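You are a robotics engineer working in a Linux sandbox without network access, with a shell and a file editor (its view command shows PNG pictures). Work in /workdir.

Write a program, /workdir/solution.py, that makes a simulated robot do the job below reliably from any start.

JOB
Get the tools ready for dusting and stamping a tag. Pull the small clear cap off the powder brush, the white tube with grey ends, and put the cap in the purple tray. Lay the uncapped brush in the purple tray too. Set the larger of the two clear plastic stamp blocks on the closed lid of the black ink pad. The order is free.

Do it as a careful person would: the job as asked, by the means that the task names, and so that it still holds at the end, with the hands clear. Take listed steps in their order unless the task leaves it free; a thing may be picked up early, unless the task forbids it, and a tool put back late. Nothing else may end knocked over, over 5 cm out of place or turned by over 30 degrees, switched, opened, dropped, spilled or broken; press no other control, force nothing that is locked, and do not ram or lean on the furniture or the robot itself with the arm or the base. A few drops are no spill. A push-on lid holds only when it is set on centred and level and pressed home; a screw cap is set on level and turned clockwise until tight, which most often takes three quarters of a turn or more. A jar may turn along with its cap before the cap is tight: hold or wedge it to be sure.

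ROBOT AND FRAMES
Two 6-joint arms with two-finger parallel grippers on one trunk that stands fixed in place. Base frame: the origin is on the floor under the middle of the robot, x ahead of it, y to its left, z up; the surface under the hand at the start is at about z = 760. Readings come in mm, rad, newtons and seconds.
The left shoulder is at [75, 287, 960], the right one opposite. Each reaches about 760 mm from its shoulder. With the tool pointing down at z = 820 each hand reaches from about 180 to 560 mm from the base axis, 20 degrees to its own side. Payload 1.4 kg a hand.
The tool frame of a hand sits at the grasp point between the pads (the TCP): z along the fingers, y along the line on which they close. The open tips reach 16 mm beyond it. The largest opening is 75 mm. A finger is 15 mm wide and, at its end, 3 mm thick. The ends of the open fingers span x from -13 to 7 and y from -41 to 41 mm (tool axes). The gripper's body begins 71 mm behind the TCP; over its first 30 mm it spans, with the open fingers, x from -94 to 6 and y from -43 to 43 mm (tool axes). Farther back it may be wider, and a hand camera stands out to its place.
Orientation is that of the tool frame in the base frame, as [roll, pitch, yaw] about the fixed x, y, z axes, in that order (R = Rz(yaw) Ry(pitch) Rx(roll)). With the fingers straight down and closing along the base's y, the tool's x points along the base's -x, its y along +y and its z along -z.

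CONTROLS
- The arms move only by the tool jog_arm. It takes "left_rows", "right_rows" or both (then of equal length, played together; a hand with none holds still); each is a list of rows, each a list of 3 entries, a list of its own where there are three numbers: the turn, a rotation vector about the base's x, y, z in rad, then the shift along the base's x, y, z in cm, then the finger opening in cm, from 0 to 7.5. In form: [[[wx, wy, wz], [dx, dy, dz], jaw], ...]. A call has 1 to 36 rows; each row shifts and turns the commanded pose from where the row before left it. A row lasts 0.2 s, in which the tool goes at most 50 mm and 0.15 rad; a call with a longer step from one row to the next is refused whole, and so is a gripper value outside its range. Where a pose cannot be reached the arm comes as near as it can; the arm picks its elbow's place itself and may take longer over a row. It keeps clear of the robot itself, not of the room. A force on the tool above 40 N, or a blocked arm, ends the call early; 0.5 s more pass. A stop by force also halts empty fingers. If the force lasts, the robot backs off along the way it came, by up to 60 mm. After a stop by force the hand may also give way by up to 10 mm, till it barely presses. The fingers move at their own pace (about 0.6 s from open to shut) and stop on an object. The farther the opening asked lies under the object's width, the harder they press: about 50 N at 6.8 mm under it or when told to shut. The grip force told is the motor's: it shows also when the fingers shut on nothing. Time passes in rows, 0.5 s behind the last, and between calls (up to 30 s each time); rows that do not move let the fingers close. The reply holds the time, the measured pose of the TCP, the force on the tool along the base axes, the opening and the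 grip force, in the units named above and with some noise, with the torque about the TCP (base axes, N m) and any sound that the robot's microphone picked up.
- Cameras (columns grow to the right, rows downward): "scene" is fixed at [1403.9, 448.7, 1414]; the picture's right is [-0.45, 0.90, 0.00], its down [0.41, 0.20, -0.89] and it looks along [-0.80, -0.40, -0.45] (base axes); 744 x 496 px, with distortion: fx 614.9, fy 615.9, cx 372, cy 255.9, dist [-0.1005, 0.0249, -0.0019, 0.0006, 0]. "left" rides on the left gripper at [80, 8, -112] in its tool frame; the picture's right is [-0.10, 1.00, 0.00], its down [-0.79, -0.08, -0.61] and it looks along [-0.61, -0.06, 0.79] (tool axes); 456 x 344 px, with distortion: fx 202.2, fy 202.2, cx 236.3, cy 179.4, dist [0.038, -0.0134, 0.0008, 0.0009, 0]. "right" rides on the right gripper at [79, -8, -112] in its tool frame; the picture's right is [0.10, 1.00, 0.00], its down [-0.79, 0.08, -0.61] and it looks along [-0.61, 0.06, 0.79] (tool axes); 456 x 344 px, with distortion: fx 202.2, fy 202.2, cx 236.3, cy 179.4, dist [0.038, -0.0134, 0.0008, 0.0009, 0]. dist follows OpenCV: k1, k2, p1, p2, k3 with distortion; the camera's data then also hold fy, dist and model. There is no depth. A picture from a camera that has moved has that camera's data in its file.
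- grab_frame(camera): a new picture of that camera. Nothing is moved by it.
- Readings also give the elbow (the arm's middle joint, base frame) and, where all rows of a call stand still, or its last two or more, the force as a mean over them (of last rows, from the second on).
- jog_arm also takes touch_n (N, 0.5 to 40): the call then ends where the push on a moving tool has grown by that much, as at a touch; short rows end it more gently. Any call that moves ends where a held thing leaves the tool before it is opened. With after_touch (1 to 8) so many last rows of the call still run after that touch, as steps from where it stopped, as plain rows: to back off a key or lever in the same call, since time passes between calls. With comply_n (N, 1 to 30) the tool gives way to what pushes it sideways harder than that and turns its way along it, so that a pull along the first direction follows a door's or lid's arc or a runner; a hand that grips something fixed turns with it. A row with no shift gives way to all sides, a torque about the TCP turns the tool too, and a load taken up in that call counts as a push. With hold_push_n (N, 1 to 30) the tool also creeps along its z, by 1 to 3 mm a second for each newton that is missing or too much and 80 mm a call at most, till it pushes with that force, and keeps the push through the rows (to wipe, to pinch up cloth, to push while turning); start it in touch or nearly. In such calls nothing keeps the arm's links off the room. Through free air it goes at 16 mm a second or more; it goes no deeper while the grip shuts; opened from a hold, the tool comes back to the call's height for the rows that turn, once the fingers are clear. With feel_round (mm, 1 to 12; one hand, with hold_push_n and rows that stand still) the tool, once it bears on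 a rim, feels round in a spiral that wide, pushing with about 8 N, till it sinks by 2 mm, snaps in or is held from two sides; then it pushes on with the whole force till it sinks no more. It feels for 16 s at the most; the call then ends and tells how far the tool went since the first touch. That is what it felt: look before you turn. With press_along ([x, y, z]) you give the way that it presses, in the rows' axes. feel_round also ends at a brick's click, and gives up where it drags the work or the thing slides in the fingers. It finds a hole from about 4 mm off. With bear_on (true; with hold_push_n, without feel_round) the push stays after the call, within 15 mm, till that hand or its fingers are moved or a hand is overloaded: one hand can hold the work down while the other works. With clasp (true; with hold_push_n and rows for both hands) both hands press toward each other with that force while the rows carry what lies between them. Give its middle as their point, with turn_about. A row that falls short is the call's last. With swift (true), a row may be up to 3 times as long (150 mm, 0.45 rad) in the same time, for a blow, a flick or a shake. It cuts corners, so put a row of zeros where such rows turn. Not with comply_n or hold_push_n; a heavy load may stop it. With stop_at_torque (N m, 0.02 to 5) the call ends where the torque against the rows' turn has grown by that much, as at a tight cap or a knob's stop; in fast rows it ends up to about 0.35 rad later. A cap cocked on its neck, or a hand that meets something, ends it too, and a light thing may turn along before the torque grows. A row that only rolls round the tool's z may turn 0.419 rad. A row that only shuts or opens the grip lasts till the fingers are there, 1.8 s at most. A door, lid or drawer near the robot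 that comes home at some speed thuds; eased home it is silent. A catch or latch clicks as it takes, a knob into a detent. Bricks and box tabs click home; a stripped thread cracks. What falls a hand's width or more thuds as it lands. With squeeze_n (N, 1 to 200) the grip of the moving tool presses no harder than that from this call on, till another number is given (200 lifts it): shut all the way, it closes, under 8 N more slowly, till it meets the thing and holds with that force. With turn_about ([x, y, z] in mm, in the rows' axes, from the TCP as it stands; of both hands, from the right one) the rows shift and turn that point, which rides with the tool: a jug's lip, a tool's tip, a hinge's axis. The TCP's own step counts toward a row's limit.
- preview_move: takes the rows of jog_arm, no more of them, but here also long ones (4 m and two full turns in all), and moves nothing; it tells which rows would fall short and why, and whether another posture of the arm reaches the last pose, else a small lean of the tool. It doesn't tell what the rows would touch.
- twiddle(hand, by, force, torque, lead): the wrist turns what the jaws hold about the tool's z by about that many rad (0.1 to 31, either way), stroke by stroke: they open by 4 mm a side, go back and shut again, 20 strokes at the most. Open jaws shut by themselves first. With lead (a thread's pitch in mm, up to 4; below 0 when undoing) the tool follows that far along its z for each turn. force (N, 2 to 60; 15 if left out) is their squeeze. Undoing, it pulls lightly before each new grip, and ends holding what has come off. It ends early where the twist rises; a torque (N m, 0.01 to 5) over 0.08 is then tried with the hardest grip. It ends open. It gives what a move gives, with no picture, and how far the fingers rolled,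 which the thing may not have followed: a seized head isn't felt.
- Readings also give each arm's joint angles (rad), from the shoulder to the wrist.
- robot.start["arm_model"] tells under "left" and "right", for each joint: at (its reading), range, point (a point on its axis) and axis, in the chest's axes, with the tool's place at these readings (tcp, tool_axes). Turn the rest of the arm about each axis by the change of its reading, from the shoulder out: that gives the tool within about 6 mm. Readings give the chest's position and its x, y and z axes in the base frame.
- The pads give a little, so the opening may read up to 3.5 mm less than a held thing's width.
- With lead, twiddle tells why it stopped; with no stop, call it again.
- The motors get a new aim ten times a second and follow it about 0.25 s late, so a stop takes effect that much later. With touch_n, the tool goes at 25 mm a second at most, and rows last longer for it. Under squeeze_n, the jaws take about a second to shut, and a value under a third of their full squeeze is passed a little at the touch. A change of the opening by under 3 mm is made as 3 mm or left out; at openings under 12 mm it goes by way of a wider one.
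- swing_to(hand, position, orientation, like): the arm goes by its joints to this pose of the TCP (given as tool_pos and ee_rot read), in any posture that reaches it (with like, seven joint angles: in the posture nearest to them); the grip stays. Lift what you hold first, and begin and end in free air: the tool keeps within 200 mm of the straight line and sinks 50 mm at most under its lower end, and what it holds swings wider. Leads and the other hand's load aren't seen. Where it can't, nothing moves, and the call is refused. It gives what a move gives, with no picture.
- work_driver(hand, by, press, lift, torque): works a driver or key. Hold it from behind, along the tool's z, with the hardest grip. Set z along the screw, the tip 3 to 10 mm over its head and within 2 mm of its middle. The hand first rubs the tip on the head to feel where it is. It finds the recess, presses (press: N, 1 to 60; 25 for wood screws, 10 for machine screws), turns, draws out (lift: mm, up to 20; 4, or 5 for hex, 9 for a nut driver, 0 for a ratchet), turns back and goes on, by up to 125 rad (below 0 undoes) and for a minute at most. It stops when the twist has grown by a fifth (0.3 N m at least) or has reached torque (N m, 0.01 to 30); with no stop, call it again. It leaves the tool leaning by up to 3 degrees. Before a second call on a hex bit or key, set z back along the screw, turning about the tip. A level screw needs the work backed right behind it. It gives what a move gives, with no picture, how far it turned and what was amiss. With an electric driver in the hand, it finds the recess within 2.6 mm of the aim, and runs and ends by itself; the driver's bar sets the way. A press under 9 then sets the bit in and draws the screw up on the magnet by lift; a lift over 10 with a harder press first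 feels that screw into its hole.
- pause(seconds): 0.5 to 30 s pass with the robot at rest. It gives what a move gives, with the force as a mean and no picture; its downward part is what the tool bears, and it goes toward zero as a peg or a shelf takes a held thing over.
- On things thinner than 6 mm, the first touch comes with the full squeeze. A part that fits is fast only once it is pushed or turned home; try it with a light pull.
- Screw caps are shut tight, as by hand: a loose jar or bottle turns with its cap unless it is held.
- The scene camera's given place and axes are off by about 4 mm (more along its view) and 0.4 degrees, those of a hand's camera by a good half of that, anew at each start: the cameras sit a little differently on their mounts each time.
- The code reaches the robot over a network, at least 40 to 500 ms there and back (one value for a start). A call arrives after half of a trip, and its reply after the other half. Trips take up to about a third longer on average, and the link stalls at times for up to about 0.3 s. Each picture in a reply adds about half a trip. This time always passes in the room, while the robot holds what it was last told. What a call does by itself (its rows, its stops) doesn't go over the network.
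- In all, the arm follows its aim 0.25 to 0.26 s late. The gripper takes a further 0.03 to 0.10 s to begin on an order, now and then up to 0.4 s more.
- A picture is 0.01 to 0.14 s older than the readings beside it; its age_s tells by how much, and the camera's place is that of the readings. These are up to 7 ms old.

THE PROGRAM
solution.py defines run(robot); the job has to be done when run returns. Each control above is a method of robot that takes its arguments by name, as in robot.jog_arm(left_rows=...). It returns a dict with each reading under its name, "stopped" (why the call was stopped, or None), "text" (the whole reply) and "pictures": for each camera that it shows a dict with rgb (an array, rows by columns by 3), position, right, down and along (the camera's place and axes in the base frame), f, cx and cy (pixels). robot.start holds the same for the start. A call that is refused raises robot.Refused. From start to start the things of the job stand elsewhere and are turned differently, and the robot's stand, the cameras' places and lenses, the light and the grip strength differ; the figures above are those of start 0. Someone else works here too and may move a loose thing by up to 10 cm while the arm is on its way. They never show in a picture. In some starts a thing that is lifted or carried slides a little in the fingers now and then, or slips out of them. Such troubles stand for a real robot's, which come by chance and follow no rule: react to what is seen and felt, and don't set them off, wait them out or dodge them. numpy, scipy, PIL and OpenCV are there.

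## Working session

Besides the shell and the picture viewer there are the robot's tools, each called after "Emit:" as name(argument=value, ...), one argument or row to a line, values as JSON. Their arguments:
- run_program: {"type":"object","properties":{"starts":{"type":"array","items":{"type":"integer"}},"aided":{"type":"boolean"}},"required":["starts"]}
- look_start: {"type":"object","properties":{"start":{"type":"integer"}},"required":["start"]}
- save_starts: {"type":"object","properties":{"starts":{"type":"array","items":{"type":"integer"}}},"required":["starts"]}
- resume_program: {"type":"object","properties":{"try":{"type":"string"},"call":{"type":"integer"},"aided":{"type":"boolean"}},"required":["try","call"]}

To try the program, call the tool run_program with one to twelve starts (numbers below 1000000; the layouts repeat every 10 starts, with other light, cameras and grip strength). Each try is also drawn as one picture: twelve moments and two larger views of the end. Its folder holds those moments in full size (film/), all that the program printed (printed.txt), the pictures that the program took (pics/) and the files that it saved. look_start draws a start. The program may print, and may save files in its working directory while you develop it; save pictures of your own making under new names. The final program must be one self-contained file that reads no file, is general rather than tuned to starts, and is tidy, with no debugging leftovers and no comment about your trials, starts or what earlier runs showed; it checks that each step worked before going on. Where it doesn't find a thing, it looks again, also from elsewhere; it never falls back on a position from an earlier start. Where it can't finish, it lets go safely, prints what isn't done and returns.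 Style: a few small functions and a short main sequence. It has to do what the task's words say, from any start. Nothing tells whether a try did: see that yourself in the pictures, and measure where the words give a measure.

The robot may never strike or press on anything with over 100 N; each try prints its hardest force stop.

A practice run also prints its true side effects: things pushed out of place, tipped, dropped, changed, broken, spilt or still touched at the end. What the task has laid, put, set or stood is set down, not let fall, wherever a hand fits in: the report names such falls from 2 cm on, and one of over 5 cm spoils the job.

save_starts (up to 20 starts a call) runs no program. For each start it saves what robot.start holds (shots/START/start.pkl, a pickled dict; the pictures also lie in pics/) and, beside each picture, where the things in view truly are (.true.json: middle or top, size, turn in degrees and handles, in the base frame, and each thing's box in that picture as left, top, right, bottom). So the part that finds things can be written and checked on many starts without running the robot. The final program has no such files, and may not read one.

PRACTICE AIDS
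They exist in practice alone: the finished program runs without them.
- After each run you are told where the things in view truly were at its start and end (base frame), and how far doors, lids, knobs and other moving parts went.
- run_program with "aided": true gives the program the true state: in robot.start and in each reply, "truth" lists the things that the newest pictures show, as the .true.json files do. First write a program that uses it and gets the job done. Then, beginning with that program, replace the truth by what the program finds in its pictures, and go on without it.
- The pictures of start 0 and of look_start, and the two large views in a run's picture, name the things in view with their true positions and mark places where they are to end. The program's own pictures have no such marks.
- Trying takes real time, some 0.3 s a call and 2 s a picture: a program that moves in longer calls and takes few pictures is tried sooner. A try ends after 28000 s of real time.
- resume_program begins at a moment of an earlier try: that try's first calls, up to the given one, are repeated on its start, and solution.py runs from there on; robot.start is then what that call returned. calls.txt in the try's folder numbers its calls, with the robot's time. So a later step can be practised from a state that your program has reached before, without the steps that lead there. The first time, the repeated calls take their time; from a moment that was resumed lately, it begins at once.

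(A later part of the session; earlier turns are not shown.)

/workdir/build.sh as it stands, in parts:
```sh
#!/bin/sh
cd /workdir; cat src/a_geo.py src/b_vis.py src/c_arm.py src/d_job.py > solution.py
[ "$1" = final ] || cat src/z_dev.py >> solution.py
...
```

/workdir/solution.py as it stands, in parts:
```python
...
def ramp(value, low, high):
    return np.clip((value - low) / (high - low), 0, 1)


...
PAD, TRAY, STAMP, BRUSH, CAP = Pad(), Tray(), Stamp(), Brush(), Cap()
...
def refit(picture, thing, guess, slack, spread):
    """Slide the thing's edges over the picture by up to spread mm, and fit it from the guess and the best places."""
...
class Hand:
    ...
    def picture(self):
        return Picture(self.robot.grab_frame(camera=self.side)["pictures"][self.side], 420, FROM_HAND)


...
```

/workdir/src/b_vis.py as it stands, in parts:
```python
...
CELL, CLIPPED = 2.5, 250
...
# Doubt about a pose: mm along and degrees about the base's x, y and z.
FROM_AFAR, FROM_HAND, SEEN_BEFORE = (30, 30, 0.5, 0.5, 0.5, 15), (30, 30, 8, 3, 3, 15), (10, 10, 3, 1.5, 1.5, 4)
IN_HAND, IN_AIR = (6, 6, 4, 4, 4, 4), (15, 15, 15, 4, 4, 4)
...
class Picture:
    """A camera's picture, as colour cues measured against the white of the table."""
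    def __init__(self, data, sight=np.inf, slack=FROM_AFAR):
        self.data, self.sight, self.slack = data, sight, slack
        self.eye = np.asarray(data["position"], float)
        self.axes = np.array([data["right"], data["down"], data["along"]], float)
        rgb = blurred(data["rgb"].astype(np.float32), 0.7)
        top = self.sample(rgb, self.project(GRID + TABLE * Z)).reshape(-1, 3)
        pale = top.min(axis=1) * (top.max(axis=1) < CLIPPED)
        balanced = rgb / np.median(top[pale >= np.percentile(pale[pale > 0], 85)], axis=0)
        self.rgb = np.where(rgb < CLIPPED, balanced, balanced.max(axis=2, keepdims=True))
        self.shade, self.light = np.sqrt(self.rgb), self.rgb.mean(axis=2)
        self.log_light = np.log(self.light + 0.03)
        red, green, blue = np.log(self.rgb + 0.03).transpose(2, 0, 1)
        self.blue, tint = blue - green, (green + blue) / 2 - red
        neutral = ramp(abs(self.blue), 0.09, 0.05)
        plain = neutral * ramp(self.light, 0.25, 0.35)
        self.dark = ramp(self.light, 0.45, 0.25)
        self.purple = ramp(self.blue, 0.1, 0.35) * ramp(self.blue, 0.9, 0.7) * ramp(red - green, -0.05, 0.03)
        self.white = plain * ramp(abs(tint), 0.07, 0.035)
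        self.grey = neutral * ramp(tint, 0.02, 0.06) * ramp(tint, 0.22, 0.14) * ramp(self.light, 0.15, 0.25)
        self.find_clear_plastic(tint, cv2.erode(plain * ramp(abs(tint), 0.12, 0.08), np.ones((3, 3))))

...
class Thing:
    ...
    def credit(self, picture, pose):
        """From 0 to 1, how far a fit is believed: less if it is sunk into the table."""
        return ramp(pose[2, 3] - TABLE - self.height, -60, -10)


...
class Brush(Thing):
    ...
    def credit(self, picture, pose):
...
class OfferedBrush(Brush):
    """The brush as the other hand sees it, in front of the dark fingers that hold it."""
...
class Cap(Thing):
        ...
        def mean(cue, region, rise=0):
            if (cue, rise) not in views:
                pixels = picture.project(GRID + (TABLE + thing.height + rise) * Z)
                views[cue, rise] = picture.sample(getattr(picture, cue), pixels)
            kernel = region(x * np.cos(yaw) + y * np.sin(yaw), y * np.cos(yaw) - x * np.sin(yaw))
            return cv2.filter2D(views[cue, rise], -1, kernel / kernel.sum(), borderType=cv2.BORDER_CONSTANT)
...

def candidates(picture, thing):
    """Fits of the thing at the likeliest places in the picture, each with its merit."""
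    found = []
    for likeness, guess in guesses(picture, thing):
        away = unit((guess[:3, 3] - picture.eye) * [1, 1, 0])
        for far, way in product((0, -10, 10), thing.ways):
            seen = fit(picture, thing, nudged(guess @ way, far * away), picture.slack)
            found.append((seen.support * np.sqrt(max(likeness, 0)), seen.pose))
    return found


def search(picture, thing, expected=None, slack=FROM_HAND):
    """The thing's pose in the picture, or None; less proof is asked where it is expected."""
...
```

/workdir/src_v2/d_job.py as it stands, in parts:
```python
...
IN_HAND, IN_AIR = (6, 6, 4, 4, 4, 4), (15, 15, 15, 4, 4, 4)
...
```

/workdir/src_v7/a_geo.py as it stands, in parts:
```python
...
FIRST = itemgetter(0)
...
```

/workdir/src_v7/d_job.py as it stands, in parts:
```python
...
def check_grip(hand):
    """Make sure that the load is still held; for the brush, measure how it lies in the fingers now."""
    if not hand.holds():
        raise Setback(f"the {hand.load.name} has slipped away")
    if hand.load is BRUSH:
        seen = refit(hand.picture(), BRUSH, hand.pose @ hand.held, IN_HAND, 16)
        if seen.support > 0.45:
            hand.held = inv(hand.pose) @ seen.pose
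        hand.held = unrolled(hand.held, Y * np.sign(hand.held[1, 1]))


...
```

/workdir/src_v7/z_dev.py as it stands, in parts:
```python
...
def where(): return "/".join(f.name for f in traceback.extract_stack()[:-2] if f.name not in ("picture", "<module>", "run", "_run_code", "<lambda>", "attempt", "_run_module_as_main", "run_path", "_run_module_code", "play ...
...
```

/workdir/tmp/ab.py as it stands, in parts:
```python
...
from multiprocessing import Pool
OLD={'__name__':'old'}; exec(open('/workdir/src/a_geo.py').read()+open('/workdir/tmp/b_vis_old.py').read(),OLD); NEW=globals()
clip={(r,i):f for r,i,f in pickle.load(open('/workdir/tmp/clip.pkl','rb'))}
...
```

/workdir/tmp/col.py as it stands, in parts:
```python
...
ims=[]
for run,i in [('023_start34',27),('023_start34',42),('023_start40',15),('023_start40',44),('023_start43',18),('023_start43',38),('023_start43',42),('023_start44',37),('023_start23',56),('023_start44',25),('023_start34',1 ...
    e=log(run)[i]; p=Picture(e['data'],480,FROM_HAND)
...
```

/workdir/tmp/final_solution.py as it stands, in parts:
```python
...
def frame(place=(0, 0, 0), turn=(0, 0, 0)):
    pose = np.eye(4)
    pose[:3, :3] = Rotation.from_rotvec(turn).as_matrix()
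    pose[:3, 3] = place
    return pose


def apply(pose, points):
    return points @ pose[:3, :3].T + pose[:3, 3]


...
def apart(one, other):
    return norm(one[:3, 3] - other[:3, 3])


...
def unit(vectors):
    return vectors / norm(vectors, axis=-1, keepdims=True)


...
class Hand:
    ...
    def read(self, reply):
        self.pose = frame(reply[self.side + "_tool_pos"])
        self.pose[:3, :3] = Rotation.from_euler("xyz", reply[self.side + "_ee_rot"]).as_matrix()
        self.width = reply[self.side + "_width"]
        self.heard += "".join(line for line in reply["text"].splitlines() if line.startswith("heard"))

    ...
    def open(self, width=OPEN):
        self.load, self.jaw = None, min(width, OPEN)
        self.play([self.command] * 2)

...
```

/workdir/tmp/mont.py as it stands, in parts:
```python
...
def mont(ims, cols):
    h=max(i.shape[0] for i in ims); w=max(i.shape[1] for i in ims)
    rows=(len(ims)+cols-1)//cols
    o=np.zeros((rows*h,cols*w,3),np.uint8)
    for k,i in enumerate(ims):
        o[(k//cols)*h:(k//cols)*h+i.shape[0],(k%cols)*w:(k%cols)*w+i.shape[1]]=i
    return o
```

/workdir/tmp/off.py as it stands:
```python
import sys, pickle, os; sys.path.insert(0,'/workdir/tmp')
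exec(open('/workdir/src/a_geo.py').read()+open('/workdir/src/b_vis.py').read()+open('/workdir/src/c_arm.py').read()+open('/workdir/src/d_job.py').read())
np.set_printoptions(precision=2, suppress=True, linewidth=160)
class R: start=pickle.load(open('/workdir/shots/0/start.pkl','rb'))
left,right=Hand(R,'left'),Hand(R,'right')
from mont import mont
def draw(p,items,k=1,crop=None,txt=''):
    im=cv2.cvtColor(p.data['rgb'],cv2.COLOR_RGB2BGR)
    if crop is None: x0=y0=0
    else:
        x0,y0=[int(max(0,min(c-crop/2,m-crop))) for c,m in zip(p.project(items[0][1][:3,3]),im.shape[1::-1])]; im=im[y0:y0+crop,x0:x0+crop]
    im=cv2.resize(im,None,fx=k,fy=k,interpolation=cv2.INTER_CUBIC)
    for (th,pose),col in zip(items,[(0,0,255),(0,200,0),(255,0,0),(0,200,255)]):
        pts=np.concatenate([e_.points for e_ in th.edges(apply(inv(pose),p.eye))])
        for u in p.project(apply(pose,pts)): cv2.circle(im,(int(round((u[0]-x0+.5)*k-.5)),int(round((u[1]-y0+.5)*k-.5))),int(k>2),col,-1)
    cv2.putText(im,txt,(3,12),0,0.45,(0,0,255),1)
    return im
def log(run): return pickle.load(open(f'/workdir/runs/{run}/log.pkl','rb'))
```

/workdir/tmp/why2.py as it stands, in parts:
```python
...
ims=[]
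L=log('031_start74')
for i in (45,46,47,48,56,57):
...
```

```bash
cd /workdir && cat > tmp/abshow.py <<'EOF'
exec(open('/workdir/tmp/off.py').read())
import collections
D,R_=pickle.load(open('/workdir/tmp/ab.pkl','rb'))
G=collections.defaultdict(list); ims=[]
for (name,data,cam,n,kind,exp,again,f),((a,sa),(b,sb)) in zip(D,R_):
    G[n,kind,cam=='scene'].append((sa,sb))
    diff=(a is None)!=(b is None) or (a is not None and (apart(a,b)>5 or ('Brush' in n and a[:3,0]@b[:3,0]<0.98)))
    if diff:
        th=OfferedBrush() if n=='OfferedBrush' else globals()[n.upper()]
        print(len(ims),name,n,kind,'clip %.2f'%f,'exp',None if exp is None else exp[:3,3].round(),'old',None if a is None else a[:3,3].round(),'%.2f'%sa,'new',None if b is None else b[:3,3].round(),'%.2f'%sb)
        items=[(th,b if a is None else a),(th,a if b is None else b)]
        im=draw(Picture(data),items[:1] if b is None else items,1.5,200,f'{len(ims)} {name} {n[:5]} {sa:.2f}>{sb:.2f}'); ims.append(im)
for k,v in sorted(G.items()): v=np.array(v); print(k,len(v),'mean',v.mean(0),'p10',np.percentile(v,10,axis=0))
cv2.imwrite('/workdir/tmp/m0.png',mont(ims[:24],6))
if len(ims)>24: cv2.imwrite('/workdir/tmp/m1.png',mont(ims[24:48],6))
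EOF
OMP_NUM_THREADS=1 python tmp/abshow.py
```

```text
0 22_41.37 Brush search clip 0.03 exp None old None 0.00 new [586.  -3. 776.] 0.68
1 22_43.26 Cap search clip 0.03 exp [318. -20. 736.] old [325. -28. 726.] 0.74 new [328. -28. 717.] 0.77
2 22_43.28 Cap search clip 0.04 exp [334. -24. 771.] old [314. -28. 743.] 0.53 new [312. -30. 754.] 0.56
3 22_43.34 Cap search clip 0.02 exp [325. -23. 715.] old [326. -23. 703.] 0.85 new [329. -22. 693.] 0.82
4 22_43.36 Cap search clip 0.01 exp [312. -34. 761.] old [304. -37. 778.] 0.57 new [319. -18. 734.] 0.60
5 22_43.39 Cap search clip 0.02 exp [319. -26. 726.] old [320. -19. 726.] 0.59 new [322. -18. 719.] 0.59
6 22_43.44 Brush search clip 0.28 exp None old None 0.00 new [460.  -2. 778.] 0.67
7 23_23.62 Brush search clip 0.00 exp None old None 0.00 new [555. 202. 776.] 0.65
8 23_43.2 Stamp search clip 0.00 exp [371.  53. 771.] old [368.  57. 765.] 0.58 new [367.  55. 769.] 0.61
9 26_55.5 Stamp pad clip 0.00 exp [ 288. -120.  766.] old [280. -84. 777.] 0.76 new [278. -84. 784.] 0.74
10 27_61.29 Brush search clip 0.11 exp [436. -32. 775.] old [436. -30. 771.] 0.31 new [434. -23. 779.] 0.41
11 28_103.0 Brush search clip 0.00 exp None old [ 495. -128.  776.] 0.58 new [ 483. -138.  776.] 0.92
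12 28_103.2 Stamp search clip 0.00 exp [370.  49. 766.] old [325.  -4. 767.] 0.63 new None 0.00
13 28_105.1 Stamp search clip 0.03 exp [247.  28. 766.] old [265.  26. 768.] 0.64 new [264.  23. 776.] 0.74
14 28_105.11 Brush hand clip 0.00 exp [469. -70. 818.] old [468. -66. 817.] 0.76 new [466. -63. 813.] 0.76
15 28_109.24 Brush search clip 0.19 exp [399. -55. 769.] old None 0.00 new [400. -54. 770.] 0.62
16 29_114.0 Brush search clip 0.00 exp None old [562. -62. 776.] 0.60 new [548. -67. 776.] 0.94
17 31_74.45 Brush search clip 0.05 exp None old None 0.00 new [496.  66. 772.] 0.96
18 31_74.46 Brush search clip 0.08 exp None old None 0.00 new [491.  65. 772.] 0.91
19 31_74.47 Brush search clip 0.07 exp None old None 0.00 new [505.  64. 768.] 0.91
20 31_74.48 Brush search clip 0.09 exp None old None 0.00 new [507.  62. 779.] 0.89
21 31_74.50 Brush search clip 0.03 exp None old None 0.00 new [505.  67. 769.] 0.93
22 31_74.56 Brush search clip 0.24 exp None old None 0.00 new [497.  65. 772.] 0.97
23 31_76.0 Brush search clip 0.00 exp None old [517. -91. 776.] 0.72 new [517. -97. 776.] 0.82
('Brush', 'hand', False) 22 mean [0.71 0.72] p10 [0.61 0.63]
('Brush', 'search', False) 176 mean [0.58 0.62] p10 [0. 0.]
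('Brush', 'search', True) 99 mean [0.59 0.62] p10 [0. 0.]
('Cap', 'search', False) 33 mean [0.63 0.64] p10 [0.41 0.41]
('Cap', 'search', True) 2 mean [0. 0.] p10 [0. 0.]
('OfferedBrush', 'air', False) 170 mean [0.87 0.87] p10 [0.82 0.82]
('Pad', 'search', False) 52 mean [0.88 0.88] p10 [0.79 0.79]
('Pad', 'search', True) 9 mean [0.77 0.77] p10 [0. 0.]
('Stamp', 'pad', False) 5 mean [0.64 0.63] p10 [0.27 0.27]
('Stamp', 'search', False) 35 mean [0.77 0.76] p10 [0.6  0.61]
('Stamp', 'search', True) 13 mean [0.89 0.89] p10 [0.81 0.81]
('Tray', 'search', False) 45 mean [0.72 0.72] p10 [0.55 0.56]
('Tray', 'search', True) 8 mean [0.84 0.84] p10 [0.76 0.76]
```

View /workdir/tmp/m0.png

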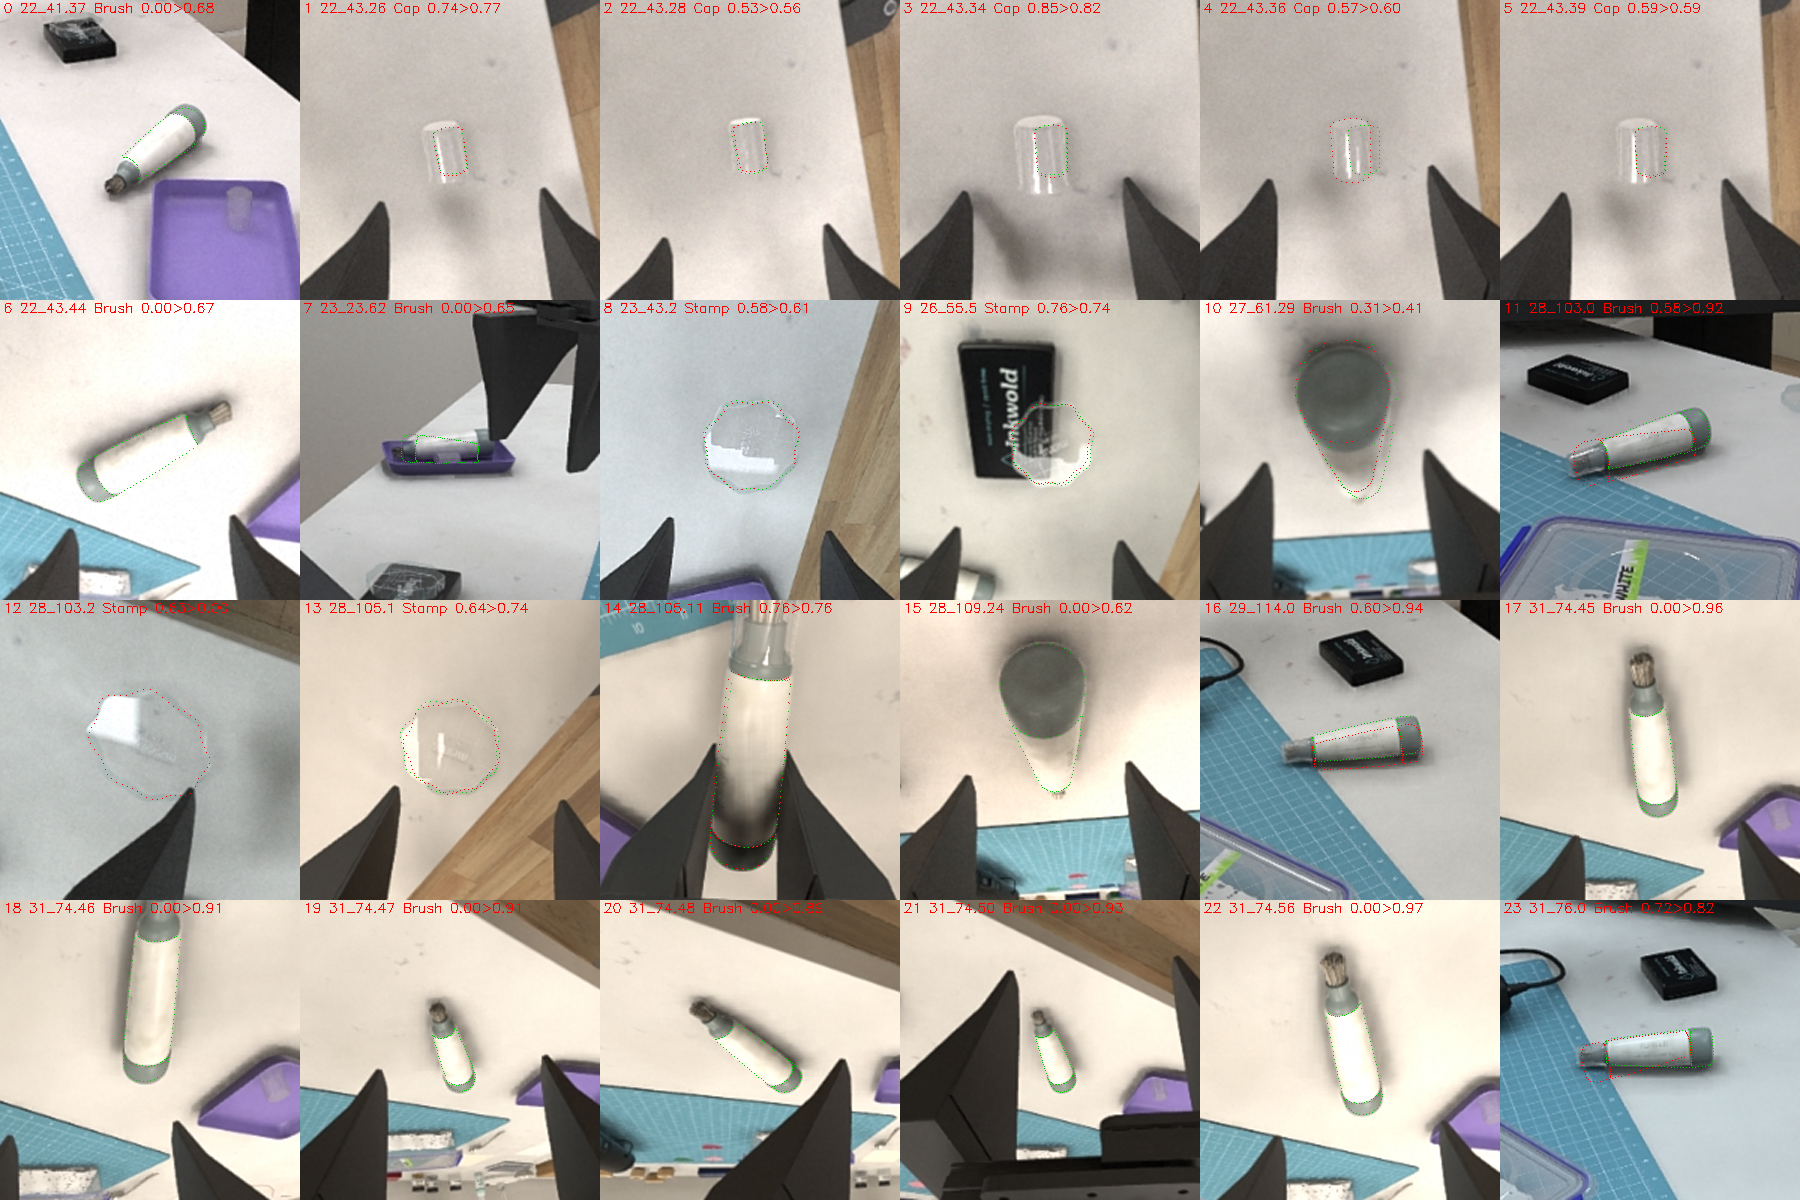

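```bash
cd /workdir && cat > tmp/var.py <<'EOF'
exec(open('/workdir/tmp/off.py').read())
from multiprocessing import Pool
geo=open('/workdir/src/a_geo.py').read(); new=open('/workdir/src/b_vis.py').read()
V={}
for k,src in dict(old=open('/workdir/tmp/b_vis_old.py').read(),new=new,nofill=new.replace("np.where(rgb < CLIPPED, balanced, balanced.max(axis=2, keepdims=True))","balanced")).items():
    V[k]={'__name__':k}; exec(geo+src,V[k])
C=[('028_start103',2,'STAMP'),('028_start105',1,'STAMP'),('023_start43',2,'STAMP'),('022_start43',44,'BRUSH'),('022_start41',37,'BRUSH')]+[('031_start74',i,'BRUSH') for i in (45,46,47,48,50,56)]
def one(c):
    r,i,n=c; e=log(r)[i]; out=f'{r} {i} {n}'
    for k,M in V.items():
        p=M['Picture'](e['data'],*((420,M['FROM_HAND']) if e['cam']!='scene' else ())); th=M[n]
        m,q=max(((m*th.credit(p,q),q) for m,q in M['candidates'](p,th)),key=FIRST); out+=f' | {k} {m:.2f} {q[:3,3].round()}'
    return out
with Pool(2) as P: print('\n'.join(P.map(one,C)))
EOF
OMP_NUM_THREADS=1 python tmp/var.py
```

```text
028_start103 2 STAMP | old 0.57 [325.  -4. 767.] | new 0.44 [325.  -4. 766.] | nofill 0.55 [325.  -4. 767.]
028_start105 1 STAMP | old 0.60 [264.  27. 766.] | new 0.57 [264.  24. 774.] | nofill 0.62 [264.  27. 767.]
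023_start43 2 STAMP | old 0.42 [368.  55. 767.] | new 0.46 [367.  55. 768.] | nofill 0.42 [368.  55. 767.]
022_start43 44 BRUSH | old 0.08 [460.  -2. 778.] | new 0.51 [460.  -2. 778.] | nofill 0.45 [461.  -2. 778.]
022_start41 37 BRUSH | old 0.33 [576.   0. 776.] | new 0.55 [586.  -3. 776.] | nofill 0.52 [585.  -3. 776.]
031_start74 45 BRUSH | old 0.36 [503.  66. 776.] | new 0.70 [496.  66. 772.] | nofill 0.59 [496.  66. 772.]
031_start74 46 BRUSH | old 0.30 [491.  65. 772.] | new 0.70 [491.  65. 772.] | nofill 0.70 [491.  65. 772.]
031_start74 47 BRUSH | old 0.32 [505.  65. 777.] | new 0.59 [505.  64. 768.] | nofill 0.52 [506.  64. 768.]
031_start74 48 BRUSH | old 0.05 [509.  73. 772.] | new 0.68 [507.  62. 779.] | nofill 0.65 [504.  64. 780.]
031_start74 50 BRUSH | old 0.42 [496.  73. 786.] | new 0.62 [505.  67. 769.] | nofill 0.56 [503.  67. 770.]
031_start74 56 BRUSH | old 0.09 [652. 113. 775.] | new 0.69 [497.  65. 772.] | nofill 0.20 [604.  47. 780.]
```

```bash
cd /workdir && cat > tmp/var2.py <<'EOF'
exec(open('/workdir/tmp/off.py').read())
from multiprocessing import Pool
import glob
geo=open('/workdir/src/a_geo.py').read(); new=open('/workdir/src/b_vis.py').read()
V={}
for k,src in dict(old=open('/workdir/tmp/b_vis_old.py').read(),new=new).items():
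    V[k]={'__name__':k}; exec(geo+src,V[k])
clip={(r,i):f for r,i,f in pickle.load(open('/workdir/tmp/clip.pkl','rb'))}
C=[]
for d in sorted(glob.glob('/workdir/runs/0*_start*')):
    r=d.split('/')[-1]
    if r<'020' or not os.path.exists(d+'/log.pkl'): continue
    for i,e in enumerate(log(r)):
        for n,exp,res,s in e['result']:
            if n=='Stamp' and res is not None and res[2,3]<774 and 'lies' not in e['tag'] and clip.get((r,i),0)>0.0003: C.append((r,i,e['data'],e['cam'],res)); break
def one(c):
    r,i,data,cam,res=c; out=[]
    for k,M in V.items():
        p=M['Picture'](data,*((420,M['FROM_HAND']) if cam!='scene' else ())); th=M['STAMP']
        F=[(m*th.credit(p,q),apart(q,res)) for m,q in M['candidates'](p,th)]
        out+=[max([m for m,d in F if d<20]+[0]),max([m for m,d in F if d>45]+[0])]
    return out
with Pool(2) as P: A=np.array(P.map(one,C))
print(len(A),'mean',A.mean(0),'found',(A>0.5).sum(0))
for c,a in zip(C,A):
    if abs(a[0]-a[2])>0.05 or a[3]>0.45: print(c[0],c[1],c[3],'%.4f'%clip[c[0],c[1]],a)
EOF
OMP_NUM_THREADS=1 python tmp/var2.py
```

```text
58 mean [0.63 0.22 0.63 0.21] found [40  1 40  0]
028_start103 2 right 0.0038 [0.57 0.11 0.44 0.1 ]
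028_start105 2 right 0.0333 [0.42 0.14 0.49 0.13]
028_start109 0 scene 0.0003 [0.83 0.48 0.83 0.48]
```

```bash
cd /workdir && grep -n -E "p(2[89]|3[0-9])\]" runs/031_start71/notes.txt | cut -c1-260 | head -50; cat tmp/z_fault.py; OMP_NUM_THREADS=1 python tmp/show.py 031_start71 "[31,32,33,34,35,36,37,38]" 4 m0
```

```text
55:[168 t257 p28] refit left brush 0.79 [0.3 0.8 3.5] 4 deg
56:[171 t264 p28] INJECT ('brush', 'left') [468.  -6. 825.] stow_brush/place/approach/travel
57:[171 t264 p28] SETBACK injected slip stow_brush/place/approach/travel/_play2
58:[177 t274 p29] search scene brush [476.  -5. 776.] 0.65 
59:[179 t281 p30] search left brush [485. -24. 771.] 0.93 
60:[182 t286 p31] search left brush [482. -19. 776.] 0.93 [-3.6  4.5  0.1]
61:[184 t288 p32] search left brush [484. -20. 776.] 0.70 [ 1.8 -1.2 -0.3]
62:[188 t293 p33] search left brush [482. -22. 776.] 0.65 [-1.9 -1.9  0.4]
63:[194 t302 p33] pregrip left lag [-0.5 -0.9 -1.9] strain 0.00 pitch/roll [-42.   2.] in tool [-8.1  0.6 15.1]
64:[196 t305 p33] grip left brush 28.4
65:[199 t308 p34] refit left brush 0.54 [-7.   6.9  2.8] 1 deg
66:[201 t312 p35] search left tray [702. 107. 776.] 0.66 [-3.   9.7  2.3]
67:[203 t315 p36] search left tray [703. 107. 776.] 0.60 [ 0.5 -0.1 -0.3]
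68:[208 t321 p36] touch left [(16.9, 3.2), (15.4, 5.3), (14.8, 6.9)] lag 41.5 strain 0.33 [ 7.8 -4.9 14.8]
69:[213 t326 p37] search left tray [700.  95. 778.] 0.69 [ -3.  -12.2   3.8]
70:[213 t326 p37] search left brush [705. 109. 790.] 0.98 [-0.8 -6.6 14.3]
71:[213 t326 p37] LIES brush False [[69.0, -3.0, 2.0], [-38.0, 22.0, 2.0]]
72:[213 t326 p37] SETBACK the brush is not well placed on the tray stow_brush/place/miss
73:[215 t336 p38] search scene brush [700. 123. 776.] 0.75 
74:[217 t343 p39] search left brush None 0.00 

_play, FAULT = Hand.play, {}
def _play2(self, poses, **options):
    if not FAULT:
        rng = np.random.default_rng(int(abs(self.robot.start["left_tool_pos"][0] * 10 + self.robot.start["right_tool_pos"][1] * 1000)) + SEED)
        for key, lo, hi, p in (("large stamp", "right"), 4, 14, .6), (("brush", "right"), 4, 45, .5), (("cap", "left"), 13, 40, .8), (("brush", "left"), 4, 24, .6):
            FAULT[key] = int(rng.integers(lo, hi)) if rng.random() < p else 10 ** 6
        note("FAULTS", FAULT)
    key = (self.load.name if self.load else None, self.side)
    if key in FAULT and not options:
        if FAULT[key] <= len(poses):
            _play(self, poses[:max(FAULT[key], 1)]); FAULT[key] = 10 ** 6
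            for jaw in min(self.width / 10 + 2, 7.5), 0:
                self.read(self.robot.jog_arm(**{self.side + "_rows": [[[0, 0, 0], [0, 0, 0], jaw]] * 4}))
            note("INJECT", key, self.pose[:3, 3].round(), where())
            raise Setback("injected slip")
        FAULT[key] -= len(poses)
    _play(self, poses, **options)
Hand.play = _play2
SEED = 0
42
```

View /workdir/tmp/m0.png

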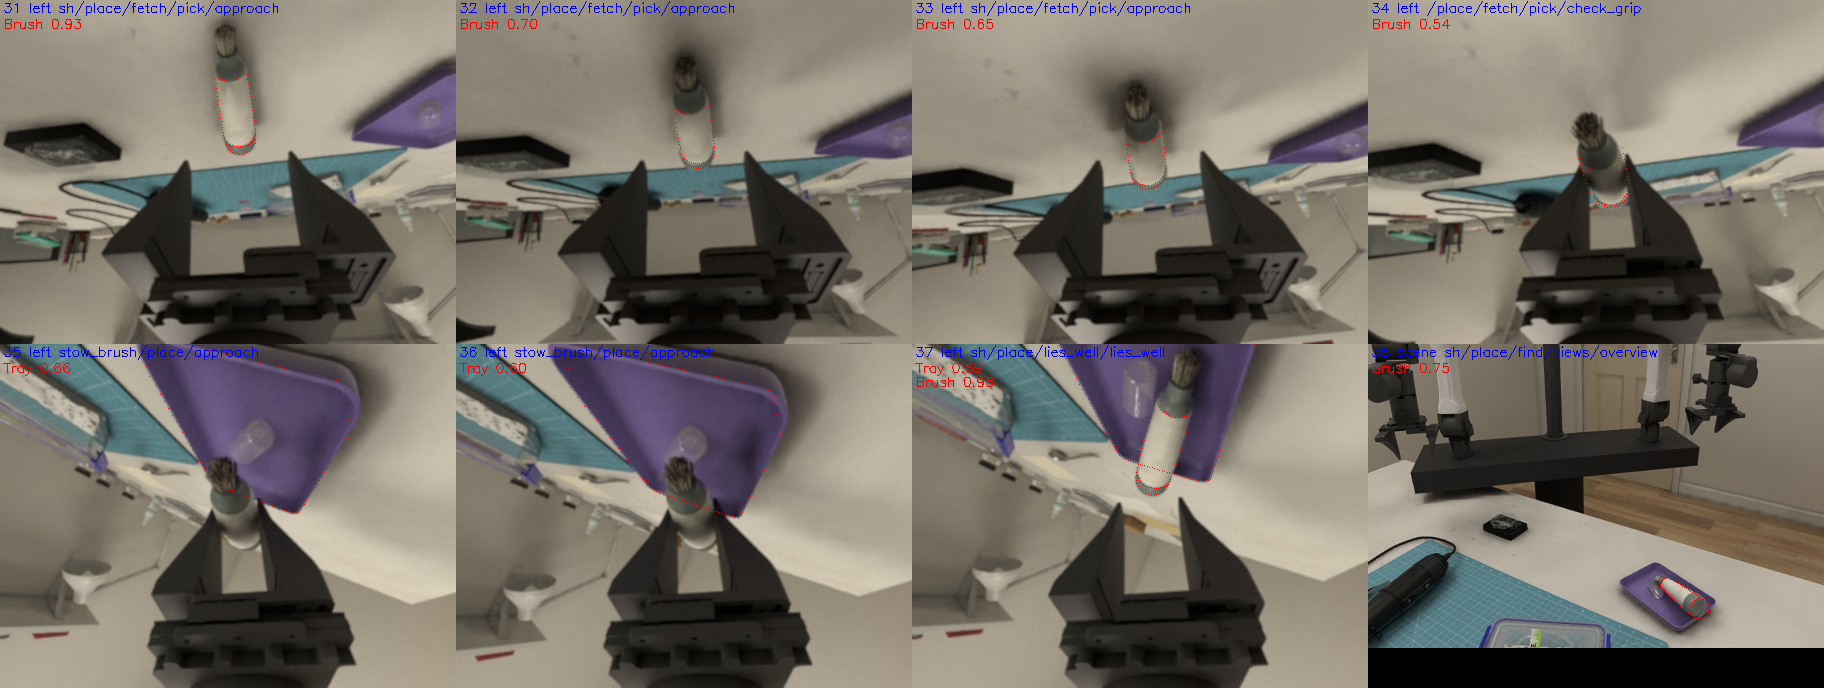

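```bash
cd /workdir && python - <<'EOF'
import glob,re,os
rows={'brush':[], 'cap':[], 'large stamp':[]}
for d in sorted(glob.glob('runs/0*_start*')):
    r=d.split('/')[-1]
    if r<'022' or not os.path.exists(d+'/notes.txt'): continue
    last=None; ref=None
    for l in open(d+'/notes.txt'):
        if '] refit left brush' in l and True: ref=l.split('brush')[1].strip()
        if '] touch' in l: last=l
        if '] grip' in l: last=None
        m=re.search(r'LIES (brush|cap|large stamp) (\w+) (.*)',l)
        if m and last:
            v=[float(x) for x in re.findall(r'\[([^\[\]]*)\]\s*$',last)[0].split()]
            rows[m[1]].append((v[2],r,v[:2],m[2],m[3],ref if m[1]=='brush' else '')); last=None
for k,v in rows.items():
    v.sort(); print(k,len(v),'dz',[x[0] for x in v])
    for x in (v[-12:] if k=='brush' else v[-4:]): print('   ',*x)
print([ (lambda e:round((-1 if e[0][0]>0 else 1)*(e[0][0]*50+e[1][0]*60)/110))(eval(x[4])) for x in rows['brush'] if len(eval(x[4]))==2])
EOF
ls runs/030_start121 runs/029_start111
```

```text
brush 51 dz [-4.3, -3.1, -3.1, -3.1, -2.8, -2.8, -2.4, -1.8, -1.5, -1.0, -0.9, -0.6, -0.5, -0.3, -0.2, -0.1, -0.1, 0.5, 0.6, 0.6, 0.6, 0.8, 0.9, 1.0, 1.0, 1.5, 1.6, 1.7, 1.7, 1.7, 2.3, 2.5, 2.6, 2.6, 3.0, 3.6, 4.0, 4.6, 5.9, 6.3, 6.3, 6.6, 6.9, 6.9, 7.0, 7.3, 7.4, 9.9, 10.4, 14.8, 16.8]
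    6.3 027_start64 [2.0, 1.3] True [[-58.0, -32.0, 2.0], [52.0, -33.0, 2.0]] 0.54 [2.2 5.3 5.1] 4 deg
    6.3 029_start117 [3.8, -1.8] True [[52.0, -35.0, 2.0], [-57.0, -23.0, 2.0]] 0.73 [ 4.3 -3.  -1.8] 3 deg
    6.6 024_start49 [3.4, 1.1] True [[-52.0, 17.0, 2.0], [58.0, 9.0, 2.0]] 0.57 [1.  0.4 2.8] 5 deg
    6.9 026_start57 [2.2, 0.6] True [[56.0, -7.0, 2.0], [-54.0, 5.0, 2.0]] 0.73 [ 1.7 -1.8  0.4] 1 deg
    6.9 027_start62 [1.0, -0.2] True [[-71.0, -12.0, 2.0], [39.0, -19.0, 2.0]] 0.49 [13.2 -6.1  4.5] 6 deg
    7.0 027_start61 [1.9, -0.6] True [[-58.0, -31.0, 2.0], [52.0, -31.0, 2.0]] 0.67 [1.1 2.1 3.3] 4 deg
    7.3 028_start101 [3.1, 0.6] True [[-57.0, -31.0, 2.0], [53.0, -31.0, 2.0]] 0.58 [1.5 4.1 2.5] 3 deg
    7.4 029_start111 [3.1, -0.8] True [[55.0, -29.0, 2.0], [-55.0, -25.0, 2.0]] 0.60 [ 3.4 -2.4 -0.2] 0 deg
    9.9 022_start41 [4.8, -2.4] True [[-49.0, -29.0, 2.0], [61.0, -30.0, 2.0]] 0.51 [-0.3 -4.1  3.7] 4 deg
    10.4 028_start102 [2.2, -0.3] True [[-46.0, -19.0, 2.0], [64.0, -25.0, 2.0]] 0.47 [-0.3 10.8  9.9] 6 deg
    14.8 031_start71 [7.8, -4.9] False [[69.0, -3.0, 2.0], [-38.0, 22.0, 2.0]] 0.54 [-7.   6.9  2.8] 1 deg
    16.8 024_start47 [6.1, -1.7] False [[72.0, -28.0, 2.0], [-38.0, -21.0, 2.0]] 0.68 [ 0.4 -0.7 -0.6] 2 deg
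cap 52 dz [-10.4, -2.3, -2.3, -2.1, -1.5, -1.0, -0.5, -0.4, -0.3, -0.1, -0.0, 0.1, 0.4, 0.5, 0.6, 0.9, 1.0, 1.1, 1.2, 1.2, 1.4, 1.4, 1.9, 2.3, 2.8, 2.8, 2.9, 3.2, 3.3, 3.4, 3.4, 3.5, 3.5, 3.6, 3.6, 3.6, 3.9, 4.0, 4.1, 4.2, 5.8, 5.9, 6.2, 6.9, 7.1, 7.2, 7.3, 10.3, 10.3, 11.1, 12.0, 12.6]
    10.3 026_start51 [4.1, -1.6] True [[-28.0, 9.0, -3.0]] 
    11.1 024_start49 [4.2, -0.9] True [[-43.0, -10.0, -3.0]] 
    12.0 031_start71 [2.7, -1.7] True [[-14.0, -6.0, -3.0]] 
    12.6 031_start72 [2.3, -0.1] True [[-50.0, 24.0, -3.0]] 
large stamp 59 dz [-2.0, -2.0, -1.9, -1.4, -1.3, -0.9, -0.5, -0.4, -0.4, -0.4, -0.1, 0.0, -0.0, 0.1, 0.3, 0.4, 0.4, 0.5, 0.5, 0.7, 0.7, 0.8, 0.8, 0.8, 0.8, 0.9, 1.0, 1.1, 1.1, 1.2, 1.2, 1.2, 1.2, 1.3, 1.3, 1.4, 1.4, 1.4, 1.5, 1.6, 1.6, 1.9, 2.0, 2.0, 2.0, 2.0, 2.2, 2.4, 2.6, 2.6, 2.7, 2.7, 3.0, 3.8, 4.6, 5.1, 5.9, 6.0, 8.1]
    5.1 024_start46 [0.9, 3.2] True [[-2.0, -1.0, -2.0]] 
    5.9 026_start52 [-0.4, -0.5] True [[-1.0, -3.0, -2.0]] 
    6.0 022_start44 [-3.0, -1.9] True [[-9.0, -0.0, -2.0]] 
    8.1 028_start102 [-1.3, 0.2] True [[-1.0, -2.0, -2.0]] 
[1, 4, 3, 5, 3, -1, 5, 6, 2, 2, 9, 3, 7, 9, 5, 6, 9, 3, 7, 5, 1, 4, 3, -8, 5, 0, 2, 4, 8, 1, 6, 4, 2, 4, 2, -3, 6, 3, -1, 2, 7, 8, 4, -11, 2, 3, 5, 11, 14, -11, -12]
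runs/029_start111:
calls.txt
film
film.png
log.pkl
notes.txt
pics
printed.txt
solution.py
trace.txt

runs/030_start121:
calls.txt
film
film.png
pics
printed.txt
solution.py
```

```bash
cd /workdir && cat > tmp/inhand.py <<'EOF'
exec(open('/workdir/tmp/off.py').read())
import glob
D=[]
for d in sorted(glob.glob('/workdir/runs/0*_start*')):
    r=d.split('/')[-1]
    if r<'022' or not os.path.exists(d+'/log.pkl'): continue
    for i,e in enumerate(log(r)):
        if 'check_grip' in e['tag'] and e['result'] and e['result'][0][0]=='Brush':
            pos,rot,w=e['hands'][e['cam']]; T=frame(pos); T[:3,:3]=Rotation.from_euler('xyz',rot).as_matrix()
            n,exp,res,s=e['result'][0]; D.append((f'{r[1:3]}_{r[9:]}.{i}',e['data'],e['cam'],T,exp,res,s,w,e['tag']))
pickle.dump(D,open('/workdir/tmp/inhand.pkl','wb'))
def off(T,q):
    h=inv(T)@q; p=np.array([-2,0,11.]); c=h[:3,3]+h[:3,0]*((p-h[:3,3])@h[:3,0]); return c
A=[]
for n,data,cam,T,exp,res,s,w,tag in D:
    c=off(T,res); sh=apply(inv(exp),res[:3,3]); view=np.degrees(np.arccos(unit(apply(inv(exp),np.array(data['position'])))[0]))
    A.append((c[1],s,sh[0],cam=='left',view))
    if abs(c[1])>3.5 or abs(sh[0])>6: print(n,cam,'sup %.2f'%s,'axis at fingers',c.round(1),'shift',sh.round(1),'view %.0f'%view,w,tag[-30:])
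A=np.array(A)
for L in 0,1:
    a=A[A[:,3]==L]; print(len(a),'y',np.percentile(a[:,0],[0,5,25,50,75,95,100]),'along',np.percentile(a[:,2],[0,5,25,50,75,95,100]),'sup',np.percentile(a[:,1],[0,5,25,50]))
EOF
OMP_NUM_THREADS=1 python tmp/inhand.py
```

```text
22_40.31 left sup 0.75 axis at fingers [-2.1 -3.8 11.4] shift [-3.7  3.9 -5.2] view 60 30.5 sh/place/fetch/pick/check_grip
22_41.41 left sup 0.51 axis at fingers [-4.8 -4.2  6.3] shift [ 0.1 -4.   3.8] view 161 31.0 sh/place/fetch/pick/check_grip
22_43.42 right sup 0.72 axis at fingers [-4.4  3.8 30.4] shift [ 0.2 -1.4  1.7] view 71 28.7 ace/fetch/put_aside/check_grip
22_45.16 right sup 0.73 axis at fingers [-2.4  4.1 15.2] shift [-0.8 -0.7 -3.2] view 62 29.9 uncap/offer_brush/check_grip
22_45.29 right sup 0.77 axis at fingers [-1.8  4.3  9.6] shift [ 2.9 -0.1  6.3] view 65 29.9 ace/fetch/put_aside/check_grip
24_46.10 right sup 0.77 axis at fingers [-1.9 -1.1 10. ] shift [-6.   1.5 -3.8] view 60 30.1 er_brush/fetch/pick/check_grip
24_47.12 right sup 0.70 axis at fingers [-2.  -3.5 10.8] shift [-1.3  0.6 -1. ] view 63 30.0 uncap/offer_brush/check_grip
24_47.21 right sup 0.69 axis at fingers [-2.  -3.7 10.4] shift [0.2 0.2 0.4] view 63 30.0 ace/fetch/put_aside/check_grip
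24_49.21 right sup 0.75 axis at fingers [-1.8  3.7  9.6] shift [-3.1 -3.4 -3.7] view 60 30.8 er_brush/fetch/pick/check_grip
24_49.48 right sup 0.75 axis at fingers [-1.8  3.9  5.9] shift [ 2.2 -0.6  4.8] view 63 30.8 ace/fetch/put_aside/check_grip
24_49.52 left sup 0.64 axis at fingers [-4.5 -3.7  6.1] shift [ 0.1 -3.8  0.3] view 155 30.8 sh/place/fetch/pick/check_grip
26_49.26 right sup 0.75 axis at fingers [-1.7  3.8  2.5] shift [ 1.2 -1.4  3.2] view 63 31.2 ace/fetch/put_aside/check_grip
26_49.30 left sup 0.58 axis at fingers [-1.6 -4.  11.5] shift [-2.3  3.8  1.2] view 24 28.9 sh/place/fetch/pick/check_grip
26_51.16 right sup 0.76 axis at fingers [-2.2  0.4 12.2] shift [-7.4 -0.4 -6. ] view 60 30.1 er_brush/fetch/pick/check_grip
26_51.33 left sup 0.58 axis at fingers [-4.2  3.7  7.7] shift [-1.1  3.6 -0.8] view 162 30.4 sh/place/fetch/pick/check_grip
26_52.22 right sup 0.76 axis at fingers [-1.8 -0.1  9.3] shift [-8.5  0.8 -2.1] view 61 29.6 uncap/offer_brush/check_grip
26_57.12 right sup 0.74 axis at fingers [-1.9 -3.6  6.6] shift [ 0.5  1.2 -0.1] view 60 30.5 uncap/offer_brush/check_grip
27_62.10 right sup 0.73 axis at fingers [-1.7  0.6  8.2] shift [-9.6 -0.5 -1.4] view 60 29.8 er_brush/fetch/pick/check_grip
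27_62.23 left sup 0.49 axis at fingers [-6.3  4.   5.3] shift [12.2  5.9  6.9] view 160 31.0 sh/place/fetch/pick/check_grip
27_63.13 right sup 0.76 axis at fingers [-1.8  0.6  7. ] shift [-7.4 -1.1 -1. ] view 60 29.7 uncap/offer_brush/check_grip
27_64.37 left sup 0.54 axis at fingers [-5.9  4.5  1.9] shift [-2.5  4.9  5.4] view 155 30.3 sh/place/fetch/pick/check_grip
28_101.24 left sup 0.58 axis at fingers [-4.7  3.6  6.6] shift [-1.9  4.1  2.2] view 161 30.4 sh/place/fetch/pick/check_grip
28_102.23 left sup 0.47 axis at fingers [-7.1  6.4  4.4] shift [-9.6  6.6  8.9] view 160 30.9 sh/place/fetch/pick/check_grip
28_108.11 right sup 0.76 axis at fingers [-2.1  1.3 12.1] shift [-10.1   0.2  -4.3] view 59 29.1 uncap/offer_brush/check_grip
29_112.30 left sup 0.64 axis at fingers [-2.6  1.2 10. ] shift [ 6.2 -0.9  4.8] view 21 26.1 sh/place/fetch/pick/check_grip
29_114.24 left sup 0.65 axis at fingers [-1.3  0.6 12.7] shift [-8.3 -0.7 -2.9] view 28 28.2 sh/place/fetch/pick/check_grip
31_71.34 left sup 0.54 axis at fingers [-4.3 -0.5  7.9] shift [9.4 0.5 3.8] view 20 28.4 sh/place/fetch/pick/check_grip
31_74.25 right sup 0.78 axis at fingers [-2.6 -0.3 16.9] shift [-6.2  1.9 -5.5] view 61 29.5 er_brush/fetch/pick/check_grip
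31_74.61 left sup 0.78 axis at fingers [-1.6 -1.5 11.8] shift [-9.   1.6 -4.7] view 27 27.4 sh/place/fetch/pick/check_grip
184 y [-3.66 -2.45 -1.12  0.31  1.26  3.12  4.32] along [-10.13  -5.08  -2.27  -0.57   0.27   1.59   2.88] sup [0.   0.67 0.72 0.74]
67 y [-4.2  -3.43 -2.24 -0.7   0.9   3.67  6.38] along [-9.57 -4.93 -2.6  -1.58  0.24  5.64 12.2 ] sup [0.16 0.52 0.6  0.67]
```

```bash
cd /workdir && python - <<'EOF'
s=open('src/d_job.py').read()
a='''        seen = refit(hand.picture(), BRUSH, hand.pose @ hand.held, IN_HAND, 16)
        if seen.support > 0.45:
'''
b='''        expected = hand.pose @ hand.held
        seen = refit(hand.picture(), BRUSH, expected, IN_HAND, 16)
        if seen.support > 0.45 + 0.17 * ramp(apart(expected, seen.pose), 0, 10):
'''
assert s.count(a)==1
s=s.replace(a,b)
a='''    """Make sure that the load is still held; for the brush, measure how it lies in the fingers now."""
'''
b='''    """Make sure that the load is still held; measure how the brush lies now, asking more proof of a larger slide."""
'''
assert s.count(a)==1
open('src/d_job.py','w').write(s.replace(a,b))
EOF
./build.sh && cat tmp/z_fault.py >> solution.py && python -m py_compile solution.py && diff -r src_v7 src
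```

```text
diff -r src_v7/b_vis.py src/b_vis.py
4c4
< CELL = 2.5
---
> CELL, CLIPPED = 2.5, 250
27,28c27,29
<         pale = top.min(axis=1)
<         self.rgb = rgb / np.median(top[pale >= np.percentile(pale[pale > 0], 85)], axis=0)
---
>         pale = top.min(axis=1) * (top.max(axis=1) < CLIPPED)
>         balanced = rgb / np.median(top[pale >= np.percentile(pale[pale > 0], 85)], axis=0)
>         self.rgb = np.where(rgb < CLIPPED, balanced, balanced.max(axis=2, keepdims=True))
111a113
>     ways: the ways round that its likeness does not tell apart.
114c116
<     period, rolls, proof, give, tilt, ends = 180, [0], 0.5, 1, 0, [0]
---
>     period, rolls, proof, give, tilt, ends, ways = 180, [0], 0.5, 1, 0, [0], [frame()]
183c185
<     cloud = np.concatenate(list(map(ring, along, radius)))
---
>     cloud, ways = np.concatenate(list(map(ring, along, radius))), [frame(), frame(-15 * X, np.pi * Z)]
333,334c335,336
<         for far in 0, -10, 10:
<             seen = fit(picture, thing, nudged(guess, far * away), picture.slack)
---
>         for far, way in product((0, -10, 10), thing.ways):
>             seen = fit(picture, thing, nudged(guess @ way, far * away), picture.slack)
diff -r src_v7/d_job.py src/d_job.py
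227c227
<     """Make sure that the load is still held; for the brush, measure how it lies in the fingers now."""
---
>     """Make sure that the load is still held; measure how the brush lies now, asking more proof of a larger slide."""
231,232c231,233
<         seen = refit(hand.picture(), BRUSH, hand.pose @ hand.held, IN_HAND, 16)
<         if seen.support > 0.45:
---
>         expected = hand.pose @ hand.held
>         seen = refit(hand.picture(), BRUSH, expected, IN_HAND, 16)
>         if seen.support > 0.45 + 0.17 * ramp(apart(expected, seen.pose), 0, 10):
```

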